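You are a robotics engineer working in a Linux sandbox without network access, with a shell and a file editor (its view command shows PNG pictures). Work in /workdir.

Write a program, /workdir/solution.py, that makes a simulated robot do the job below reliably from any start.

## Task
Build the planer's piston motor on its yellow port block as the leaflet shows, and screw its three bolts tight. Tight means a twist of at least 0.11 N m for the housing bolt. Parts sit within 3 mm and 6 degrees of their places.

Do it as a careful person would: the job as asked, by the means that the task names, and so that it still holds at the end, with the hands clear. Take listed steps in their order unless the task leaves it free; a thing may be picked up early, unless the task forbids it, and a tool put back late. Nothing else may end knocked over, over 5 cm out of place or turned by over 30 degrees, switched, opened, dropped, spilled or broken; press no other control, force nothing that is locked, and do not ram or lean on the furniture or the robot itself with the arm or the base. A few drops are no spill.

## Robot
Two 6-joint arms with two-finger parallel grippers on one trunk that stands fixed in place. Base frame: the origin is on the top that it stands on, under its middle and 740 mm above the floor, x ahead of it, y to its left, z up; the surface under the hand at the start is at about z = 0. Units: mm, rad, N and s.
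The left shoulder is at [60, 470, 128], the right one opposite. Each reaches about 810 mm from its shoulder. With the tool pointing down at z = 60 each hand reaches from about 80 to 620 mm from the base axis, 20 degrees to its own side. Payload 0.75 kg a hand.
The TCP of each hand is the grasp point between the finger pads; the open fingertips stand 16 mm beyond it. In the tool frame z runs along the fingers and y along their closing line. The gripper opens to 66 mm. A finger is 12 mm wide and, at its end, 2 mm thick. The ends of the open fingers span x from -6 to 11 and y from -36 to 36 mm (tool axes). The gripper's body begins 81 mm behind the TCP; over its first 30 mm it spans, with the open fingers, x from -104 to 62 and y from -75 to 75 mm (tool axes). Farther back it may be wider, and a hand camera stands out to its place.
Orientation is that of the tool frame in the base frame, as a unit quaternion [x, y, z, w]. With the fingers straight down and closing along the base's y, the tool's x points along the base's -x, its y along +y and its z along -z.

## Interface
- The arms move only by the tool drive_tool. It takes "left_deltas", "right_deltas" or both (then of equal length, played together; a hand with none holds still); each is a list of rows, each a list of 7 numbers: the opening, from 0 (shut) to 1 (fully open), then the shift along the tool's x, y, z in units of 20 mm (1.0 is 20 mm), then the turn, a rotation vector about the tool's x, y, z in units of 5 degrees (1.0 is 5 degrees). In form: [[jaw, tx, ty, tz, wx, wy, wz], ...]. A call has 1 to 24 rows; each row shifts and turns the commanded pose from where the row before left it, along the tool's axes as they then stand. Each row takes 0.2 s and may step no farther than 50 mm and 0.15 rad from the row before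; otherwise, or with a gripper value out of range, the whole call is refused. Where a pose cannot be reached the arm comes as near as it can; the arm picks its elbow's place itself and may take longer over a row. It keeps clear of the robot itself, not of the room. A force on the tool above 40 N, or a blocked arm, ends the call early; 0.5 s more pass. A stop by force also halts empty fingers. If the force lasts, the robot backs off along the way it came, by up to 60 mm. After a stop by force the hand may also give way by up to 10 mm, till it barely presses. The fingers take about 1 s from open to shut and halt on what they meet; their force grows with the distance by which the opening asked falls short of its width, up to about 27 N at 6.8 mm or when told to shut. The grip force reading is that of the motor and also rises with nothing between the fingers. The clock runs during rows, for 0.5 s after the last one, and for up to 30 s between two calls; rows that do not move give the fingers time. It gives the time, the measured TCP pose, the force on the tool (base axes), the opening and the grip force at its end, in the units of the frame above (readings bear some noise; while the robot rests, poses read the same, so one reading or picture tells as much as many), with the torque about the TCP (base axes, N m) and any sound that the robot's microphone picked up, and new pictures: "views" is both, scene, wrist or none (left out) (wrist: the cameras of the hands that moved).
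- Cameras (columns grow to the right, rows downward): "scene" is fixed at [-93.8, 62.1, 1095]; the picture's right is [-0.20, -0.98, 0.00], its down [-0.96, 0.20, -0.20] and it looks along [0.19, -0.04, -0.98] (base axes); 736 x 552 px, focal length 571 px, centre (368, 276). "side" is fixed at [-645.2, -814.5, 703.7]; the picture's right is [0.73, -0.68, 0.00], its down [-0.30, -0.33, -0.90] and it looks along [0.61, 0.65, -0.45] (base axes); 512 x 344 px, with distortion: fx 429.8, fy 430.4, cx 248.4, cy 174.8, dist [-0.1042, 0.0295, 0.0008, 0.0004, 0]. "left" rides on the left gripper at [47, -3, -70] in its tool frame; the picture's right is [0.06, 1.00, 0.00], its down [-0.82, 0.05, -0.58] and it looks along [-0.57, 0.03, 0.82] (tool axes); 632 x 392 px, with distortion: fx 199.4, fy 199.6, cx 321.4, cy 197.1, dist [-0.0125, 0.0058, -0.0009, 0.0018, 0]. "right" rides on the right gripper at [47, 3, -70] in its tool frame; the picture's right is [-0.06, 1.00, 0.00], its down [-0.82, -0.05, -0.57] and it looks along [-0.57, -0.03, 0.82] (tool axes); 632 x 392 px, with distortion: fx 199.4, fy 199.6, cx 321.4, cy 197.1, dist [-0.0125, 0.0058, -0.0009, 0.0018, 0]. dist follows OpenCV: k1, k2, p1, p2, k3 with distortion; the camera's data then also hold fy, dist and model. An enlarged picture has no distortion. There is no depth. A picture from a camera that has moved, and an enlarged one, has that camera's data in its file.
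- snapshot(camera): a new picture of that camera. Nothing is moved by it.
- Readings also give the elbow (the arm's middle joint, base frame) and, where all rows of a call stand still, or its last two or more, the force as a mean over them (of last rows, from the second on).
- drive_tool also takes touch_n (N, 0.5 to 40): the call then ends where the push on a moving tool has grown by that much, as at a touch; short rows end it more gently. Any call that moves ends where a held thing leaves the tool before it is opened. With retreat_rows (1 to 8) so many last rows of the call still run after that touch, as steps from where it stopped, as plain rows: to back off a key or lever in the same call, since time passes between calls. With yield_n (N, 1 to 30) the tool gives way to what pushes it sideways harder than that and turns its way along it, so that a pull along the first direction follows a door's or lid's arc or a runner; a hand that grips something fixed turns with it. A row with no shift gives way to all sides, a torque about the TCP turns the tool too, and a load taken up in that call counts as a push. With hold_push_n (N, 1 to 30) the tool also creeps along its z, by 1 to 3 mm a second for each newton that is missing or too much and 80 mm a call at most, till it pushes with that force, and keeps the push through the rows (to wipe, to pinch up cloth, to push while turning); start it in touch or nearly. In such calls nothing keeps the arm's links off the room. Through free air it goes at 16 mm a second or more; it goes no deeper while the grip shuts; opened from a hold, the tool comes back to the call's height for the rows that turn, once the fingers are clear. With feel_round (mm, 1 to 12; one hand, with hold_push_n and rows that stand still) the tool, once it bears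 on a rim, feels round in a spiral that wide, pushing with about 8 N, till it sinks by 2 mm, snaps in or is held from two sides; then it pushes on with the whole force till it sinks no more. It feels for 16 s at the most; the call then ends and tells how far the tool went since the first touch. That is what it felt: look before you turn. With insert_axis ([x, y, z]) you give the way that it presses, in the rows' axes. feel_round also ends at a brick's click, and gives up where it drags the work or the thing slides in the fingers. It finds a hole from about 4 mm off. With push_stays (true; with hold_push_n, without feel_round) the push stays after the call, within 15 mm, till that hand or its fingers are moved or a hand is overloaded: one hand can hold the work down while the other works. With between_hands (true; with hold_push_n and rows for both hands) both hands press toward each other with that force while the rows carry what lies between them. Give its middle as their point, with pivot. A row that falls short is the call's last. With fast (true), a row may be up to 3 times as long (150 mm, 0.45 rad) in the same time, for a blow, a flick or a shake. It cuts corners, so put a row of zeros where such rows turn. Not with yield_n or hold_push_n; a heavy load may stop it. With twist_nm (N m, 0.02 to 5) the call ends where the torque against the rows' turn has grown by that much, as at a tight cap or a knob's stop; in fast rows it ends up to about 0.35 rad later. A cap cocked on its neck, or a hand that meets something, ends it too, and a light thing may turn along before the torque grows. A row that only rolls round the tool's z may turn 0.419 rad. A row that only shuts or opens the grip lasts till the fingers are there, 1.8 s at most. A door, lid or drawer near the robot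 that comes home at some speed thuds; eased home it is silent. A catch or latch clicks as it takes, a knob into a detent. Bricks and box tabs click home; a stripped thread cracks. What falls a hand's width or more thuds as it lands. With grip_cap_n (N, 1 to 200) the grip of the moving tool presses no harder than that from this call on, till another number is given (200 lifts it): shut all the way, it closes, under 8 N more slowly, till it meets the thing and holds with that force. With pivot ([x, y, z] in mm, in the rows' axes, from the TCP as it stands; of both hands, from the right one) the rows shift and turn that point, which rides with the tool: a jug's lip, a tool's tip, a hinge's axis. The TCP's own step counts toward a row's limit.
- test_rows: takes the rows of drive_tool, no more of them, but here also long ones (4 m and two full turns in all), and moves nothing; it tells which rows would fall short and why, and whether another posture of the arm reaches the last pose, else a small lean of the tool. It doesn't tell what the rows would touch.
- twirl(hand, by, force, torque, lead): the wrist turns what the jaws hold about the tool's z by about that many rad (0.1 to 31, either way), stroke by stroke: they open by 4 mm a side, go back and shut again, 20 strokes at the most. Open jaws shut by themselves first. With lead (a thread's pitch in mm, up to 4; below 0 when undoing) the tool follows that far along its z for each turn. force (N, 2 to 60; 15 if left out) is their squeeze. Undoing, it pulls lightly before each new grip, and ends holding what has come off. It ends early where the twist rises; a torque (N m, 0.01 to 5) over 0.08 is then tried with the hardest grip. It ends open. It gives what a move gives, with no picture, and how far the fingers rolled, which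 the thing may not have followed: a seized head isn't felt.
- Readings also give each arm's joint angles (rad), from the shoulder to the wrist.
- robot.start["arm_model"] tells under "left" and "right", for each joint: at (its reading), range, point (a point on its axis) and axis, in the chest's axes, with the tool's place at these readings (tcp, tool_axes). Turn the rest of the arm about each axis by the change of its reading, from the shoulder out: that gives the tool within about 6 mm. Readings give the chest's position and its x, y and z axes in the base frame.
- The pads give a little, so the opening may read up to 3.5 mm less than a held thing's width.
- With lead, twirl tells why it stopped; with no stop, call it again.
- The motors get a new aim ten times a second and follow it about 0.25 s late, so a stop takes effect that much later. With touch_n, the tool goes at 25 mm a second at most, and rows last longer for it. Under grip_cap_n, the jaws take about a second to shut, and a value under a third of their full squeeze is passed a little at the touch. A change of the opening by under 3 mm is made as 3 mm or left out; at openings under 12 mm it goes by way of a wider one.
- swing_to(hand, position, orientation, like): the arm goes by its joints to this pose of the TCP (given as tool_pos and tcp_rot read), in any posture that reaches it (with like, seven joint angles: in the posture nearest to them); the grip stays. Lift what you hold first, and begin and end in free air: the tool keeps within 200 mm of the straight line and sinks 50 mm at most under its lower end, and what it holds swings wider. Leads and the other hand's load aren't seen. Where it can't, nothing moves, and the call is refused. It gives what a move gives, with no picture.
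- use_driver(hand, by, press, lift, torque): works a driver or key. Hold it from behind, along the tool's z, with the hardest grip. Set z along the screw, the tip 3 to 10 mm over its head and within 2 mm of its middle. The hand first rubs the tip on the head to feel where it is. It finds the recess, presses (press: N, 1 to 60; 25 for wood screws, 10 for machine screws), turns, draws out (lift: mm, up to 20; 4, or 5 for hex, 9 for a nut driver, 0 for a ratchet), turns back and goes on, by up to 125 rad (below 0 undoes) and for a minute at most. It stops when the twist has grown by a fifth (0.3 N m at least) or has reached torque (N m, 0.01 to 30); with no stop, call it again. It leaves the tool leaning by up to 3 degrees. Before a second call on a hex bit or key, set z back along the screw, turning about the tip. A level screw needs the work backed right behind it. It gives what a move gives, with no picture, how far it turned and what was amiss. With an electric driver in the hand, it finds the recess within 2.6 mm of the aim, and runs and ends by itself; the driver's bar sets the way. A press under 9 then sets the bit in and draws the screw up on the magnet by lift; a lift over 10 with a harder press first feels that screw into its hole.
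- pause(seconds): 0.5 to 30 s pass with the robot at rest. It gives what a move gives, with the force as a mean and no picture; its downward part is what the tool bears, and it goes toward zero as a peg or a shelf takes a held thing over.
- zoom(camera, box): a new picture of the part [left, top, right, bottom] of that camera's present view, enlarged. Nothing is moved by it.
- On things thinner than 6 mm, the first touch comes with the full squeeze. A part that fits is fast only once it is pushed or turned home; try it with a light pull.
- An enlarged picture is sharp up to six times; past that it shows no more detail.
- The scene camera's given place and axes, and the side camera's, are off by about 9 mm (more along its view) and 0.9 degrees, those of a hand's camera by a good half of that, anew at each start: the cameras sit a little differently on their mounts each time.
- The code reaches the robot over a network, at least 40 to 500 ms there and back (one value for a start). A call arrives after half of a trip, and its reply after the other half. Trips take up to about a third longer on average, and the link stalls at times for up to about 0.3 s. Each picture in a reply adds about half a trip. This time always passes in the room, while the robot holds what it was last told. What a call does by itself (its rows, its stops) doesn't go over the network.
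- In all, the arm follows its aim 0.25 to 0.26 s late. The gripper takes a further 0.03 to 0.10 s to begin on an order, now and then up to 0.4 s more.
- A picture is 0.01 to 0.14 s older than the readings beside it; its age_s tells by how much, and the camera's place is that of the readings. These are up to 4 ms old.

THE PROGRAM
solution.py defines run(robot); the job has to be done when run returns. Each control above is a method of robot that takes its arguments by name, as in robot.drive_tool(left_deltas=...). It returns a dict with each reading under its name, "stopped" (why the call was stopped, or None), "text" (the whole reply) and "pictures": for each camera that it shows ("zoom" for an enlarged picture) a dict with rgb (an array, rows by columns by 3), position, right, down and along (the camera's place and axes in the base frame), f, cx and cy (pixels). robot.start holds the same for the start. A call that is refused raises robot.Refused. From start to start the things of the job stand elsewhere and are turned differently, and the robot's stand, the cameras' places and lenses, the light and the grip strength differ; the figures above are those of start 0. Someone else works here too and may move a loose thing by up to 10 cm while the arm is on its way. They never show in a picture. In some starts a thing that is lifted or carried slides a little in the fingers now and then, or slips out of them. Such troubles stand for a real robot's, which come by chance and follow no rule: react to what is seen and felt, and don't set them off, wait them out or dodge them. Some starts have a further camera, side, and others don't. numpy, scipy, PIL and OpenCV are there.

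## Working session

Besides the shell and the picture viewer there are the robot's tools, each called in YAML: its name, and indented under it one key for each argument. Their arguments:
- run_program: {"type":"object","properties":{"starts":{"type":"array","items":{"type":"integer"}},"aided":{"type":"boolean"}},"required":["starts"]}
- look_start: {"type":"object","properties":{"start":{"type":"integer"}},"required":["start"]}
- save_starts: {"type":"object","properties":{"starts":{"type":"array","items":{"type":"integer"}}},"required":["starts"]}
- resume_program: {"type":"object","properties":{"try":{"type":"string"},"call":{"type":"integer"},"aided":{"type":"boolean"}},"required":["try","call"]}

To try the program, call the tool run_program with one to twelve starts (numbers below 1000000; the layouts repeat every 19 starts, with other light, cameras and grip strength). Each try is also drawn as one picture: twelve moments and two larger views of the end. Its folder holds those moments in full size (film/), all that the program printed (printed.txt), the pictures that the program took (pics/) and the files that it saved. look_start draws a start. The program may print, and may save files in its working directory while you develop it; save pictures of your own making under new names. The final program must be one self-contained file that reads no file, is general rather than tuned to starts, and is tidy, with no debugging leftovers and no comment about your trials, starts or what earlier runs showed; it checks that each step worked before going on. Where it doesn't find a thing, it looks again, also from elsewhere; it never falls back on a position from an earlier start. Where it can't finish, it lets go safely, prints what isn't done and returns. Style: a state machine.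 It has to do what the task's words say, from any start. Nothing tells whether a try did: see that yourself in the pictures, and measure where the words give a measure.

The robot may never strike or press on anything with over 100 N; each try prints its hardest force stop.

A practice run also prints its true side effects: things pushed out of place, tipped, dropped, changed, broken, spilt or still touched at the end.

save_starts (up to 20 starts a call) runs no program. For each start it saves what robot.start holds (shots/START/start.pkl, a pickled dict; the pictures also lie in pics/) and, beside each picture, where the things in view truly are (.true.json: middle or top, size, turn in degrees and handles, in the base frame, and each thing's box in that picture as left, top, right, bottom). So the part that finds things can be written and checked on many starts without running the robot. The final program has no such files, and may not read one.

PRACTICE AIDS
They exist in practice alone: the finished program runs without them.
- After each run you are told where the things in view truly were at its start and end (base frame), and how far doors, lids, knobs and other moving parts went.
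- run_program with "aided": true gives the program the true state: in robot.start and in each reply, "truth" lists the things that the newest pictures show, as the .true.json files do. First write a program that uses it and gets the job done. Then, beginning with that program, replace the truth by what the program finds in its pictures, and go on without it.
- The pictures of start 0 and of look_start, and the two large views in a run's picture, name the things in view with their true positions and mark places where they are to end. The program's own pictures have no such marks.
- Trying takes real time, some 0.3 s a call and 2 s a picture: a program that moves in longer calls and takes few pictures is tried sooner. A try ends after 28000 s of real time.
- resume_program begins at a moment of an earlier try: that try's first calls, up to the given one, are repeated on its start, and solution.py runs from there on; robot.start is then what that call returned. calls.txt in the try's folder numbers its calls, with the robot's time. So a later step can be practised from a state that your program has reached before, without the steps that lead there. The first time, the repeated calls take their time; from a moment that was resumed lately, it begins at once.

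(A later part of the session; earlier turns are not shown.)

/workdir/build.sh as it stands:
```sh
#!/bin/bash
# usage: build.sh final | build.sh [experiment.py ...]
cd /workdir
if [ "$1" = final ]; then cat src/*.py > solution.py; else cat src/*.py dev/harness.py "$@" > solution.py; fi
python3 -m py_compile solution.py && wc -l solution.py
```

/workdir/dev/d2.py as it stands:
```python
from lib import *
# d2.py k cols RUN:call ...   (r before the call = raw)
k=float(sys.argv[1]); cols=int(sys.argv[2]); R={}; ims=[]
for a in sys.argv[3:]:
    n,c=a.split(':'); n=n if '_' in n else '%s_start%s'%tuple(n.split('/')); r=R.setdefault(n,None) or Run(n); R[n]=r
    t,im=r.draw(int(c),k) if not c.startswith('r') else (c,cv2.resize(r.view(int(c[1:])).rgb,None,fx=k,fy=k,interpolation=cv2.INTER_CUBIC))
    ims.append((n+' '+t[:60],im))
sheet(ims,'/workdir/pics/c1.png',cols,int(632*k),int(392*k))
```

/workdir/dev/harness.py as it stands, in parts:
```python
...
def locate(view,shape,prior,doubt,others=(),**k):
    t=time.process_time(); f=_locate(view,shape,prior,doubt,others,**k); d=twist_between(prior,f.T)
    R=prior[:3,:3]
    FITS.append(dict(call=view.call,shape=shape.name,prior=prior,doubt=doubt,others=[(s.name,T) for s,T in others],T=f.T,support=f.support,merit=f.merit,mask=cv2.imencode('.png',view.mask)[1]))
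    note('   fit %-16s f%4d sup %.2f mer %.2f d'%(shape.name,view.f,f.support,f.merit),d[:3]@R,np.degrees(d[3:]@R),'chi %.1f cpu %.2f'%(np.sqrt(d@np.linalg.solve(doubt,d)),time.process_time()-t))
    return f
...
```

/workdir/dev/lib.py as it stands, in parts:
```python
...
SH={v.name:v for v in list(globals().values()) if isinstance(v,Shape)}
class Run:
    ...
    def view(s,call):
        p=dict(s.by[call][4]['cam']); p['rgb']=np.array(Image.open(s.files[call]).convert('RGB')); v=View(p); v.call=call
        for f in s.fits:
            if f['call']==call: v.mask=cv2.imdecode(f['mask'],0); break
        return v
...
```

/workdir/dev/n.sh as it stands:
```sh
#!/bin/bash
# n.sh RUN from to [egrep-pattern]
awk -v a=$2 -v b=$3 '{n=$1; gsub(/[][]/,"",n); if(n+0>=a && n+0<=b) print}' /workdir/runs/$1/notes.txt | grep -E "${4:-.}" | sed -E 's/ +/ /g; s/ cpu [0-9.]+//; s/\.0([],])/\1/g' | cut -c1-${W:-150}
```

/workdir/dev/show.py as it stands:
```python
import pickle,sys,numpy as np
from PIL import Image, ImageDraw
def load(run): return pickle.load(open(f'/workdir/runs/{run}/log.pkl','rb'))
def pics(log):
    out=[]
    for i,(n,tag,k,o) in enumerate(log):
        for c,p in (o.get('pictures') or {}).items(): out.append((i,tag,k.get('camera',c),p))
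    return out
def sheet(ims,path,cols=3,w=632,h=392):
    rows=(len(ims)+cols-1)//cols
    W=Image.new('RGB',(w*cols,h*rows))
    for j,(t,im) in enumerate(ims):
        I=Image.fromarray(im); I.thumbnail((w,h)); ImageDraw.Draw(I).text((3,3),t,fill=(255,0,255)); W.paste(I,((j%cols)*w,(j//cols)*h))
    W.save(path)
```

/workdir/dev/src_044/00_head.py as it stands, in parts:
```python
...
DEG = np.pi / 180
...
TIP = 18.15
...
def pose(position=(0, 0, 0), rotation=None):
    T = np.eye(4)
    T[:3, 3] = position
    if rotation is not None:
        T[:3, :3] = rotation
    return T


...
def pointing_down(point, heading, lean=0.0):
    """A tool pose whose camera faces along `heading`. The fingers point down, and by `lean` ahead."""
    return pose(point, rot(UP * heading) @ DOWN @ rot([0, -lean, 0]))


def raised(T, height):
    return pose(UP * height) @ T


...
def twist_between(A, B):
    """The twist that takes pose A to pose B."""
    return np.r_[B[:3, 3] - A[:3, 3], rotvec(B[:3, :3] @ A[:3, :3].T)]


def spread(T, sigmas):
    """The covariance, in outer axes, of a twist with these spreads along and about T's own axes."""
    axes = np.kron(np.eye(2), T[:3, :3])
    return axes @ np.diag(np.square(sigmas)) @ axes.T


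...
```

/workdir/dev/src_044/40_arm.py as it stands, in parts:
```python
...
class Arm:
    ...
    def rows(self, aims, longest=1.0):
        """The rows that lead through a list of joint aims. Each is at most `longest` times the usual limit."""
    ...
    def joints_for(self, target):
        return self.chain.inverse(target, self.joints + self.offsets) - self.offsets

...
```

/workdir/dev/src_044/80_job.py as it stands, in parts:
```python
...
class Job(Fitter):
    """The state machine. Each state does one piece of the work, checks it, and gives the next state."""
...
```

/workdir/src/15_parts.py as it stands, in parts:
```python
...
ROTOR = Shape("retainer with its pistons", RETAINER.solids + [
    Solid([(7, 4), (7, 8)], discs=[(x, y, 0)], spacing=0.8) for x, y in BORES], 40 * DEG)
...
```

```bash
cd /workdir; W=160 dev/n.sh 045_start2 236 262 "TROUBLE|COMB|CONFIRM|STATE| mv |STOP|HOLD|SLID|GRASP" | head -40; echo; W=160 dev/n.sh 044_start47 612 645 "TROUBLE|STATE| mv |STOP|HOLD|SLID|GRASP| h |fit motor" | head -50
```

```text
[236] mv r n 1 dq [ 0 0 0 -2 -2 0] mm [-0.2 0.8 0.4] tcp [223.9 15. 167.4] 
[237] mv r n 1 dq [ 0 0 0 -2 4 0] mm [0. 0.3 0.3] tcp [224.1 14.4 167.7] 
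[238] mv r n 4 dq [ 1 1 29 -3 -27 3] mm [ 0.6 -0.1 -0.6] tcp [224.6 14.2 157.6] contact
[239] mv r n 1 dq [ 0 0 7 2 -8 0] mm [0. 0. 1.9] tcp [224.3 14.6 157.6] 
[240] mv r n 1 dq [ 0 0 6 0 -6 0] mm [0.5 0.7 2.3] tcp [224.8 15.3 157.9] 
[241] mv r n 1 dq [ 0 0 7 0 -3 0] mm [0.2 0.4 1. ] tcp [224.6 14.8 156.7] 
[243] mv r n 1 dq [0 0 0 1 3 0] mm [0.4 0.6 0.3] tcp [224.5 15. 157.2] 
[244] mv r n 1 dq [0 0 4 1 0 0] mm [-0.3 -0.4 1.4] tcp [223.7 13.9 157.4] 
[245] mv r n 1 dq [ 0 0 5 0 -8 0] mm [ 0. -0.6 1. ] tcp [223.8 13.8 157. ] 
[246] mv r n 1 dq [ 0 0 0 0 -3 0] mm [ 0. 1. -0.6] tcp [224.1 15.3 156.3] 
[247] mv r n 1 dq [ 0 0 0 -1 5 0] mm [ 0.2 0.9 -0. ] tcp [224.1 15.2 156.2] 
[248] mv r n 1 dq [0 0 0 0 4 0] mm [-0.3 -1.1 -0.3] tcp [223.5 13.3 155.9] 
[249] mv r n 1 dq [ 0 0 0 0 -6 0] mm [-0.2 -0.7 0.2] tcp [223.7 13.7 156.1] 
[250] mv r n 4 dq [ -2 0 30 5 -34 2] mm [-0.4 -0.7 -0.6] tcp [223.7 13.6 146.3] contact
[251] mv r n 2 dq [ -2 1 26 3 -31 1] mm [-0. -0.2 2. ] tcp [224.2 14. 139.8] contact
[252] drive_tool STOPPED stopped in row 7 (right hand): the force on the tool passed its limit at 40 N (the readings are from after the stop); the commanded pos
[252] TROUBLE fit piston 14 Trouble('stopped in row 7 (right hand): the force on the tool passed its limit at 40 N (the readings are from after the stop); the c
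[252] STATE recover piston 14 t=438
[253] mv r n 8 dq [ 0 5 -199 0 194 3] mm [-0.4 0.1 10.9] tcp [222.7 14.5 195.7] contact
[253] STATE fit piston 14 t=441
[255] mv r n 3 dq [ -3 19 31 2 -25 4] mm [-1.1 0.2 -0.8] tcp [223. 14.7 184.3] 
[257] mv r n 2 dq [ 11 -17 78 -21 -73 -10] mm [ 0.1 -1.2 -4.1] tcp [223.3 13.5 164.6] 
[258] mv r n 1 dq [ 0 0 -9 2 2 0] mm [ 0.3 -0.3 -1.2] tcp [223.5 14.4 165.9] 
[260] mv r n 1 dq [ 0 0 0 2 -3 0] mm [0.5 0.3 0.8] tcp [223.1 15.3 167.3] 
[261] mv r n 4 dq [ -1 0 31 3 -28 -9] mm [ 0.3 -0.1 -1. ] tcp [223. 14.9 157.2] contact
[262] mv r n 1 dq [ 0 0 5 -3 -2 0] mm [-0.1 -0.1 -0.1] tcp [223.2 14. 155.5] 

[612] mv r n 1 dq [ 0 0 4 2 -5 0] mm [ 0.2 -0.1 1.5] tcp [252.9 4. 242.1] 
[613] mv r n 1 dq [ 0 0 5 1 -3 0] mm [-0.2 0.4 -0. ] tcp [252.5 4.4 240.6] 
[614] mv r n 1 dq [ 0 0 0 -1 2 0] mm [0.5 0.1 0.3] tcp [253.1 4.1 240.8] 
[615] mv r n 1 dq [0 0 0 2 1 0] mm [0.4 0.2 0.1] tcp [253.1 4.2 240.9] 
[616] mv r n 1 dq [0 0 0 2 2 0] mm [0.4 0.3 0.1] tcp [253. 4.3 240.9] 
[617] mv r n 1 dq [0 0 0 1 2 0] mm [0.3 0.4 0.3] tcp [252.9 4.4 241.1] 
[618] fit motor housing f 382 sup 0.59 mer 0.58 d [ 0.39 -0.18 0.53] [-0.01 -0.2 -0.06] chi 1.2
[619] mv r n 1 dq [0 0 0 1 3 0] mm [0.4 0.2 0.5] tcp [253.4 4. 241.3] 
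[620] mv r n 1 dq [0 0 0 2 2 0] mm [ 0.1 -0.4 0.1] tcp [253.1 3.4 241.2] 
[621] mv r n 1 dq [ 0 0 0 1 -2 0] mm [-0.1 0.1 0.3] tcp [252.9 3.8 241.6] 
[622] mv r n 5 dq [ 1 -14 68 -2 -55 -7] mm [-0.1 0.2 -1.9] tcp [252.6 3.8 226.2] contact
[622] h enter z125 [ -0.32 0.06 -11.88] F [0, 0.5, -0.8]
[623] mv r n 3 dq [ 0 -10 61 -2 -53 -5] mm [ 0.4 0.6 -0.6] tcp [253.1 4.3 212.4] contact
[623] h sink z125 [ 0.46 0.85 -25.69] F [1.9, 1.2, 0.3]
[624] mv r n 3 dq [ 0 -6 51 0 -43 -5] mm [ 0.3 -0.5 7.5] tcp [252.9 3.1 207.2] contact
[624] h sink z125 [ 1.02 1.13 -30.83] F [1.7, 1.8, 5.1]
[624] TROUBLE fit housing bolt 3 Trouble('the housing bolt is held up')
[624] STATE recover housing bolt 3 t=1053
[625] mv r n 7 dq [ 0 39 -234 -1 194 18] mm [-0.4 2.1 -2. ] tcp [252.5 5.2 256. ] contact
[625] STATE fit housing bolt 3 t=1056
[626] mv r n 3 dq [ -2 10 -24 2 28 6] mm [-0.3 0.6 -1.4] tcp [252.4 4.3 256.7] 
[627] fit motor housing f 382 sup 0.59 mer 0.59 d [ 0.46 -0.01 0.46] [-0.01 -0.02 0.38] chi 1.0
[628] mv r n 2 dq [ 0 -33 106 -1 -86 -12] mm [-0.5 -0.1 -1.6] tcp [252.2 3.7 240.4] 
[628] h insert z125 [-0.9 -0.35 2.41] F [-2.1, -2.8, -4.2]
[629] mv r n 1 dq [ 0 0 0 -2 -2 0] mm [-0. -0.5 0.5] tcp [252.7 3.5 241. ] 
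[630] mv r n 1 dq [ 0 0 0 1 -2 0] mm [-0.1 -0.1 0.3] tcp [252.6 3.8 241.4] 
[631] fit motor housing f 382 sup 0.58 mer 0.58 d [ 0.28 -0.05 0.44] [ 0.07 -0.08 -0.11] chi 0.8
[632] mv r n 5 dq [ 0 -14 68 0 -56 -2] mm [ 0.1 0.5 -0.9] tcp [252.8 4.3 227.2] contact
[632] h enter z125 [ -0.1 0.39 -10.88] F [0.8, -0.3, -2]
[633] mv r n 3 dq [ 0 -11 63 0 -54 -7] mm [ 0.2 0.2 -1.3] tcp [252.9 3.9 212.3] contact
[633] h sink z125 [ 0.07 0.1 -25.75] F [-0.6, -2.1, -3]
[634] mv r n 3 dq [ 0 -5 49 1 -44 -8] mm [0.4 0.7 7.2] tcp [253.1 4.3 207.4] contact
[634] h sink z125 [ 1.24 2.33 -30.61] F [1.2, 3.7, 2.9]
[634] TROUBLE fit housing bolt 3 Trouble('the housing bolt is held up')
[634] STATE recover housing bolt 3 t=1073
[635] mv r n 7 dq [ 0 37 -230 -1 192 18] mm [-0.8 0.9 0. ] tcp [252.3 5.2 258. ] contact
[635] STATE fit housing bolt 3 t=1076
[636] mv r n 3 dq [ -2 10 -19 0 25 3] mm [-0.9 1. -0.2] tcp [251.8 4.7 257.9] 
[637] SLID housing bolt [ 2.09 0.67 -0.47] [-0.32 1.29 0.38]
[637] fit motor housing f 382 sup 0.60 mer 0.60 d [0.31 0.13 0.03] [-0.03 0.09 0.36] chi 0.7
[638] mv r n 2 dq [ -3 -41 122 3 -104 -15] mm [-0.7 1. 0.8] tcp [252. 4.6 242.9] 
[638] h insert z125 [-0.97 1.18 4.91] F [-0.1, -1.2, -2.9]
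[639] mv r n 1 dq [ 0 0 7 -4 -4 -5] mm [ 0. -0.4 0.2] tcp [252.6 3.6 240.7] 
[640] fit motor housing f 382 sup 0.59 mer 0.58 d [ 0.11 -0.09 0.49] [ 0.1 -0.03 -0.07] chi 0.6
[641] mv r n 5 dq [ -1 -16 70 3 -58 -1] mm [ 0.2 0.3 -0.2] tcp [253. 3.8 228. ] contact
[641] h enter z125 [ 0.11 0.38 -10.19] F [-1.4, -3.7, -3]
[642] mv r n 3 dq [ 1 -8 58 -1 -50 -5] mm [-0.1 -0.8 1.3] tcp [252.7 2.7 215.5] contact
[642] h sink z125 [ 0.15 -0.97 -22.7 ] F [1.5, -0.3, -0.1]
[643] mv r n 3 dq [ -1 0 50 4 -50 -7] mm [ 0.4 -0.7 -2.3] tcp [253.2 2.8 198.2] contact
[643] h sink z125 [ 0.56 -0.96 -39.97] F [1.2, 0.3, -0.5]
```

```bash
cd /workdir; W=160 dev/n.sh 045_start4 575 600 "TROUBLE|COMB|CONFIRM|STATE| mv |STOP|HOLD" | head -24; sed -n '/^ *52[78]\b/p;/^ *537\b/p;/^ *54[78]\b/p;/^ *562\b/p' runs/045_start4/calls.txt | cut -c1-300; grep -h "HOLD thrust" runs/04[345]*/notes.txt | sed -E 's/ +/ /g' | cut -d' ' -f5- | cut -c1-100 | sort | awk '{print $1,$2,$3,$4,$5,$6,$9,$10,$11,$12,$13,$14,$15}' | head -50
```

```text
[576] mv l n 16 dq [ -265 -52 -21 0 -3 -1445] mm [ 0.5 -2. -4.8] tcp [112.1 316.4 140.1] 
[578] CONFIRM thrust plate True [0.81 0.65] [ 83.56 319.26 14.97] 1 -> [ 83.89 318.3 14.52] 1
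[578] STATE fetch thrust plate 5 t=1056
[579] HOLD thrust plate -2/59/0.0 cost 70 crowd 0 head -91 lean 0 [ 83.9 316.72 28.67] tests 1
[581] mv l n 11 dq [170 -42 16 2 -9 925] mm [-1.1 3.4 -7.1] tcp [ 82.8 319.9 135.6] 
[583] mv l n 1 dq [ -5 7 41 0 -73 3] mm [-0.4 2.6 -7. ] tcp [ 83.6 318.9 115.3] 
[584] mv l n 1 dq [ 1 -14 27 0 -50 3] mm [-0.8 0.7 -1.3] tcp [ 83.1 317.2 108.4] 
[585] mv l n 1 dq [ -5 21 30 0 -52 0] mm [-0.7 2.2 -3.5] tcp [ 83.2 318.7 93.1] 
[586] mv l n 1 dq [ -3 10 28 0 -59 0] mm [-1.1 1.6 -2.3] tcp [ 82.7 318. 81.3] 
[587] mv l n 1 dq [ -6 16 30 0 -63 -6] mm [ 0.3 1. -0.8] tcp [ 84.3 317.5 69.9] 
[588] mv l n 1 dq [ 4 29 30 -1 -66 3] mm [-0.8 0.9 -1.4] tcp [ 83.1 317.4 56.3] 
[589] mv l n 1 dq [ -4 35 24 -1 -64 -6] mm [-0.5 0.6 -1. ] tcp [ 83.4 317.1 43.8] 
[591] mv l n 1 dq [ 0 22 0 0 -14 0] mm [-0.1 -0.8 0.7] tcp [ 83.4 315.4 41.1] 
[592] mv l n 2 dq [ 1 32 28 -3 -65 -2] mm [-0.7 -0.3 0.5] tcp [ 82.8 316.1 30. ] 
[594] mv l n 1 dq [ 0 0 6 -2 -10 0] mm [ 0.6 -0.2 0.5] tcp [ 83.6 316.4 29.2] 
[597] mv l n 5 dq [ 0 -122 -86 -1 208 1] mm [-0.1 -2.9 3.6] tcp [ 83.5 313.2 73.1] contact
[597] STATE fit thrust plate 5 t=1090
[599] mv l n 26 dq [ -164 1113 -1750 -3 669 236] mm [2.3 0.9 2.9] tcp [218.7 -5.5 201.1] 
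527 960.8 s test_rows
528 961.1 s test_rows
537 977.7 s drive_tool
547 1000.3 s test_rows
548 1000.6 s test_rows
562 1027.7 s drive_tool
-2/59/0.0 cost 0 crowd 0 head 0 [ 69.83 331.97 29.6 ] tests
-2/59/0.0 cost 0 crowd 0 head 0 [ 70. 326.07 29.63] tests 1
-2/59/0.0 cost 0 crowd 0 head 0 [ 74.13 322.34 29.62] tests 1
-2/59/0.0 cost 0 crowd 0 head 0 [ 74.49 326.8 29.65] tests 1
-2/59/0.0 cost 0 crowd 0 head 0 [ 74.78 327.07 29.65] tests 1
-2/59/0.0 cost 0 crowd 0 head 0 [ 74.83 326.53 29.66] tests 1
-2/59/0.0 cost 0 crowd 0 head 0 [ 75.43 324.22 29.61] tests 1
-2/59/0.0 cost 0 crowd 0 head 0 [ 77.13 324.66 29.63] tests 1
-2/59/0.0 cost 0 crowd 0 head 0 [ 77.22 324.15 29.63] tests 1
-2/59/0.0 cost 0 crowd 0 head 0 [ 78.01 324.51 29.6 ] tests
-2/59/0.0 cost 0 crowd 0 head 0 [ 82.64 321.18 29.64] tests 2
-2/59/0.0 cost 0 crowd 0 head 0 [ 72.72 329.04 29.65] tests 1
-2/59/0.0 cost 0 crowd 0 head 0 [ 73.56 323.32 29.67] tests 1
-2/59/0.0 cost 0 crowd 0 head 0 [ 82.94 319.86 29.62] tests 2
-2/59/0.0 cost 0 crowd 0 head 0 [ 68.77 324.09 29.61] tests 1
-2/59/0.0 cost 0 crowd 0 head 0 [ 69.82 325.68 29.63] tests 1
-2/59/0.0 cost 0 crowd 0 head 0 [ 69.82 325.77 29.65] tests 1
-2/59/0.0 cost 0 crowd 0 head 0 [ 75.64 325.22 29.66] tests 1
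-2/59/0.0 cost 0 crowd 0 head 0 [ 77.78 324.31 29.63] tests 1
-2/59/0.0 cost 0 crowd 0 head 0 [ 79.54 325.78 29.6 ] tests
-2/59/0.0 cost 0 crowd 0 head 0 [ 84.75 324.19 29.62] tests 1
-2/59/0.0 cost 0 crowd 0 head 0 [ 82.51 324.46 29.64] tests 1
-2/59/0.0 cost 264 crowd 264 head 0 [ 72.27 321.87 29.65] tests 1
-2/59/0.0 cost 61 crowd 0 head 0 [ 83.76 321.5 30.19] tests 2
-2/59/0.0 cost 70 crowd 0 head 0 [ 83.9 316.72 28.67] tests 1
```

```bash
cd /workdir; grep -H "HOLD thrust" runs/04[345]*/notes.txt | sed -E 's/ +/ /g; s/runs\///; s/\/notes.txt//' | cut -d' ' -f1,6- | cut -c1-120; cd dev; python3 - <<'E'
from lib import *
r=Run('045_start4')
for c in (533,535,536,537,560,562,568,592):
    o=r.by[c][4]; print(c,o['left_tool_pos'],o['left_force'],o['left_joint angles'],o.get('text','')[:200])
E
python3 d2.py 1.0 2 045/4:534 045/4:561 045/4:590 045/4:593
```

```text
043_start38:[505] cost 0 crowd 0 head -90 lean 0 [ 74.83 326.53 29.66] tests 1
043_start39:[530] cost 0 crowd 0 head 270 lean 0 [ 68.77 324.09 29.61] tests 1
043_start40:[511] cost 0 crowd 0 head 270 lean 0 [ 69.82 325.77 29.65] tests 1
043_start41:[509] cost 0 crowd 0 head -90 lean 0 [ 78.01 324.51 29.6 ] tests 1
043_start42:[555] cost 0 crowd 0 head -90 lean 0 [ 82.64 321.18 29.64] tests 2
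043_start43:[545] cost 0 crowd 0 head -90 lean 0 [ 70. 326.07 29.63] tests 1
043_start44:[539] cost 0 crowd 0 head 270 lean 0 [ 69.82 325.68 29.63] tests 1
043_start45:[498] cost 0 crowd 0 head 271 lean 0 [ 82.51 324.46 29.64] tests 1
044_start46:[516] cost 0 crowd 0 head 270 lean 0 [ 77.78 324.31 29.63] tests 1
044_start47:[517] cost 0 crowd 0 head -90 lean 0 [ 69.83 331.97 29.6 ] tests 1
044_start8:[510] cost 0 crowd 0 head -90 lean 0 [ 77.13 324.66 29.63] tests 1
044_start9:[503] cost 0 crowd 0 head -90 lean 0 [ 74.78 327.07 29.65] tests 1
045_start0:[542] cost 0 crowd 0 head -90 lean 0 [ 75.43 324.22 29.61] tests 1
045_start1:[943] cost 0 crowd 0 head -90 lean 0 [ 74.13 322.34 29.62] tests 1
045_start10:[649] cost 0 crowd 0 head 270 lean 0 [ 79.54 325.78 29.6 ] tests 2
045_start11:[509] cost 264 crowd 264 head 270 lean 0 [ 72.27 321.87 29.65] tests 1
045_start2:[559] cost 0 crowd 0 head -91 lean 0 [ 73.56 323.32 29.67] tests 1
045_start3:[516] cost 0 crowd 0 head 270 lean 0 [ 75.64 325.22 29.66] tests 1
045_start4:[528] cost 0 crowd 0 head -91 lean 0 [ 82.94 319.86 29.62] tests 2
045_start4:[548] cost 61 crowd 0 head 89 lean 0 [ 83.76 321.5 30.19] tests 2
045_start4:[579] cost 70 crowd 0 head -91 lean 0 [ 83.9 316.72 28.67] tests 1
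045_start6:[617] cost 0 crowd 0 head -91 lean 0 [ 72.72 329.04 29.65] tests 1
045_start7:[470] cost 0 crowd 0 head 270 lean 0 [ 84.75 324.19 29.62] tests 1
045_start8:[603] cost 0 crowd 0 head -90 lean 0 [ 77.22 324.15 29.63] tests 1
045_start9:[508] cost 0 crowd 0 head -90 lean 0 [ 74.49 326.8 29.65] tests 1
533 [87.9, 330.1, 43.3] [-1.2, 1.3, -1.6] [1.424, -0.503, 0.0, 2.702, -0.042, 0.981, -0.176] 
535 [86.6, 328.9, 39.4] [-0.3, 1.5, -0.5] [1.424, -0.503, 0.0, 2.719, -0.035, 0.942, -0.178] 
536 [87.7, 330.3, 39.2] [0.4, -0.5, 0.3] [1.421, -0.501, 0.0, 2.719, -0.038, 0.949, -0.182] 
537 [87.8, 330.5, 39.1] [-0.1, -0.1, 1.0] [1.421, -0.503, 0.0, 2.719, -0.038, 0.949, -0.178] 
560 [87.2, 336.4, 49.0] [-0.9, 0.5, 2.9] [1.419, -0.534, 0.0, 2.7, -0.038, 1.03, 2.971] 
562 [87.2, 336.9, 48.6] [-1.1, 0.5, 1.8] [1.417, -0.534, 0.0, 2.702, -0.038, 1.028, 2.971] 
568 [87.4, 337.9, 48.0] [-1.3, 1.1, 2.3] [1.417, -0.532, 0.0, 2.704, -0.038, 1.028, 2.971] 
592 [86.0, 329.1, 28.7] [-0.1, -1.6, -3.5] [1.431, -0.433, 0.0, 2.721, -0.04, 0.911, -0.164] 
```

View /workdir/pics/c1.png

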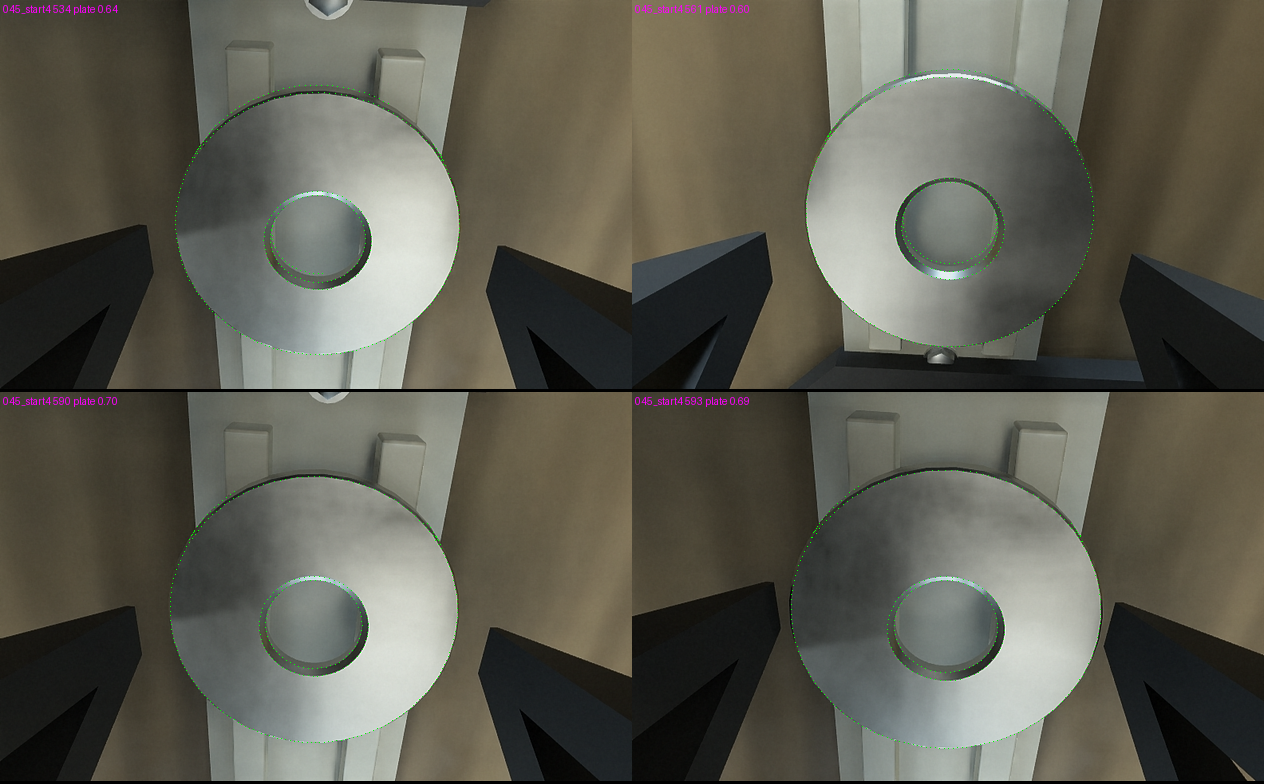

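```bash
cd /workdir; cp -r src dev/src_045; cat > dev/body1.py <<'E'
def dev_main(rob):
    job=Job(rob); arm=job.arms[0]; print(arm.chain.low,arm.chain.high)
    shown=0
    def ok(x,y,z,h,l):
        nonlocal shown
        T=pointing_down((x,y,z-TIP),h*DEG,l*DEG)@pose((0,0,-TIP))
        try: above=arm.joints_for(raised(T,140)); aims=[*np.linspace(arm.aim,above,7)[1:],arm.joints_for(T)]
        except Trouble: return '?'
        t=rob.test_rows(left_deltas=arm.rows(aims,20))['text']
        good='body' not in t and 'short' not in t
        if not good and shown<4: shown+=1; print(h,l,y,t[:420])
        return '.' if good else 'B' if 'body' in t else 's'
    for h in (-90,-115,-65,90):
        for l in (0,-8,8):
            print(h,l,' '.join(''.join(ok(x,y,z,h,l) for y in (320,328,336,344,352)) for x in (65,87) for z in (28,16)))
E
./build.sh dev/body1.py
```

```text
2203 solution.py
```

run_program:
  starts: [4]

```text
start 4: the program ran to its end; ended at 68 s after 240 calls; force stops 0; side effects: none; picture: runs/046_start4/film.png
truly, at the start (base frame, mm): valve plate middle [75.0, 145.0, 16.0], turned -70.0 degrees; cylinder barrel middle [165.0, 177.0, 24.0], turned -84.0 degrees; ball guide middle [237.0, 138.0, 7.0], turned -82.0 degrees; piston retainer middle [75.0, 235.0, 15.0], turned -90.0 degrees; motor piston middle [59.0, -169.0, 29.0], turned -90.0 degrees; motor piston middle [59.0, -215.0, 29.0], turned -90.0 degrees; motor piston middle [59.0, -261.0, 29.0], turned -90.0 degrees; motor piston middle [105.0, -169.0, 29.0], turned -90.0 degrees; motor piston middle [105.0, -215.0, 29.0], turned -90.0 degrees; motor piston middle [105.0, -261.0, 29.0], turned -90.0 degrees; motor piston middle [151.0, -169.0, 29.0],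 turned -90.0 degrees; motor piston middle [151.0, -215.0, 29.0], turned -90.0 degrees; motor piston middle [151.0, -261.0, 29.0], turned -90.0 degrees; drive shaft middle [250.0, -166.0, 58.0], turned -90.0 degrees; thrust plate middle [75.0, 325.0, 16.0], turned -90.0 degrees; motor housing middle [255.0, 313.0, 49.0], turned -98.0 degrees
truly, at the end (base frame, mm): valve plate middle [75.0, 145.0, 16.0], turned -70.0 degrees; cylinder barrel middle [165.0, 177.0, 24.0], turned -84.0 degrees; ball guide middle [237.0, 138.0, 7.0], turned -82.0 degrees; piston retainer middle [75.0, 235.0, 15.0], turned -90.0 degrees; motor piston middle [59.0, -169.0, 29.0], turned -90.0 degrees; motor piston middle [59.0, -215.0, 29.0], turned -90.0 degrees; motor piston middle [59.0, -261.0, 29.0], turned -90.0 degrees; motor piston middle [105.0, -169.0, 29.0], turned -90.0 degrees; motor piston middle [105.0, -215.0, 29.0], turned -90.0 degrees; motor piston middle [105.0, -261.0, 29.0], turned -90.0 degrees; motor piston middle [151.0, -169.0, 29.0], turned -90.0 degrees; motor piston middle [151.0, -215.0, 29.0], turned -90.0 degrees; motor piston middle [151.0, -261.0, 29.0], turned -90.0 degrees; drive shaft middle [250.0, -166.0, 58.0], turned -90.0 degrees; thrust plate middle [75.0, 325.0, 16.0], turned -90.0 degrees; motor housing middle [255.0, 313.0, 49.0], turned -98.0 degrees
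[-3.05 -1.82  0.03 -3.05 -1.83 -3.05] [3.05 1.22 3.11 3.05 2.2  3.05]
-90 0 336 left hand would fall short: row 7 (row 7: the arm would meet the robot's body; short by 15.0 mm and 0.0 rad; no clear posture reaches the last pose from here; it does with the tool turned by [0.192, 0.192, 0.0] rad about the base axes)
-90 0 344 left hand would fall short: row 7 (row 7: the arm would meet the robot's body; short by 31.0 mm and 0.0 rad; no clear posture reaches the last pose from here; it does with the tool turned by [0.262, 0.0, 0.0] rad about the base axes)
-90 0 352 left hand would fall short: row 7 (row 7: the arm would meet the robot's body; short by 76.0 mm and 0.0 rad; no clear posture reaches the last pose from here)
-90 0 336 left hand would fall short: row 7 (row 7: the arm would meet the robot's body; short by 27.0 mm and 0.0 rad; no clear posture reaches the last pose from here; it does with the tool turned by [0.192, 0.192, 0.0] rad about the base axes)
-90 0 ..BBB ..BBB ..BBB ..BBB
-90 -8 ...BB ...BB ...BB ...BB
-90 8 .BBBB BBBBB .BBBB BBBBB
-115 0 BBBBB BBBBB BBBBB BBBBB
-115 -8 .BBBB .BBBB BBBBB BBBBB
-115 8 BBBBB BBBBB BBBBB BBBBB
-65 0 .BBBB .BBBB ..BBB ..BBB
-65 -8 ..BBB ..BBB ...BB ...BB
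-65 8 BBBBB BBBBB .BBBB BBBBB
90 0 sssss sssss ..BBB BBBBB
90 -8 sssss sssss BBBBB BBBBB
90 8 sssss sssss ...BB ...BB
calls 240 wall 52 cpu 3
```

```bash
cd /workdir/dev; cat > rot3.py <<'E'
from lib import *
for name in ('045_start10','045_start5','040_start3','045_start7','043_start44'):
    r=Run(name); out=[]
    for f in r.fits:
        if f['shape']!=ROTOR.name: continue
        v=r.view(f['call']); t=time.time()
        g=locate(v,ROTOR,f['prior'],f['doubt']+spread(f['prior'],[0,0,0,0,0,0.17]),[(SH[n],T) for n,T in f['others']])
        d=twist_between(f['T'],g.T); out.append('%.2f>%.2f %+.1f (%.1f) %.1fs'%(f['support'],g.merit,(d[3:]@f['T'][:3,2])/DEG,np.linalg.norm(d[:3]),time.time()-t))
    print(name,' | '.join(out))
E
python3 rot3.py
```

```text
045_start10 0.72>0.72 -0.0 (0.0) 1.0s | 0.71>0.71 -0.0 (0.0) 1.0s | 0.67>0.66 -0.0 (0.0) 0.9s | 0.19>0.55 +20.3 (0.4) 0.8s | 0.18>0.56 +19.8 (0.4) 0.8s | 0.18>0.54 -20.3 (0.4) 0.8s | 0.18>0.53 -19.4 (0.2) 0.8s
045_start5 0.70>0.70 +0.0 (0.0) 0.9s | 0.68>0.68 +0.0 (0.0) 0.9s | 0.14>0.13 +0.0 (0.1) 0.8s | 0.13>0.12 +1.2 (0.3) 0.8s | 0.12>0.12 -0.0 (0.0) 0.8s | 0.09>0.10 +18.6 (0.6) 1.0s | 0.11>0.11 -0.3 (0.0) 0.8s
040_start3 0.67>0.66 +0.0 (0.0) 1.0s | 0.64>0.64 +0.0 (0.0) 1.0s | 0.60>0.60 -0.0 (0.0) 0.9s | 0.60>0.59 +0.0 (0.0) 0.9s | 0.59>0.59 +0.0 (0.0) 0.9s | 0.60>0.59 -0.0 (0.0) 0.9s | 0.19>0.56 +11.9 (0.2) 0.9s | 0.22>0.57 +8.3 (0.2) 0.8s | 0.57>0.56 +0.1 (0.0) 0.9s
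045_start7 0.68>0.68 +0.0 (0.0) 1.0s | 0.69>0.69 -0.0 (0.0) 1.0s | 0.66>0.65 +0.0 (0.0) 0.9s | 0.66>0.66 -0.0 (0.0) 0.9s | 0.67>0.66 +0.0 (0.0) 0.9s | 0.66>0.66 +0.0 (0.0) 0.9s | 0.65>0.65 -0.0 (0.0) 0.9s | 0.65>0.64 +0.0 (0.0) 0.9s | 0.63>0.63 -0.0 (0.0) 0.9s | 0.62>0.62 -0.0 (0.0) 0.9s
043_start44 0.68>0.68 +0.0 (0.0) 1.1s | 0.68>0.68 -0.0 (0.0) 1.0s | 0.62>0.61 -0.0 (0.0) 0.9s | 0.62>0.61 -0.0 (0.0) 0.9s | 0.61>0.60 +0.0 (0.0) 0.9s | 0.61>0.61 +0.0 (0.0) 0.9s | 0.64>0.63 +0.0 (0.0) 1.0s | 0.61>0.61 +0.0 (0.0) 1.0s | 0.59>0.59 -0.0 (0.0) 0.9s | 0.57>0.57 -0.0 (0.0) 0.8s | 0.58>0.58 -0.0 (0.0) 1.0s
```

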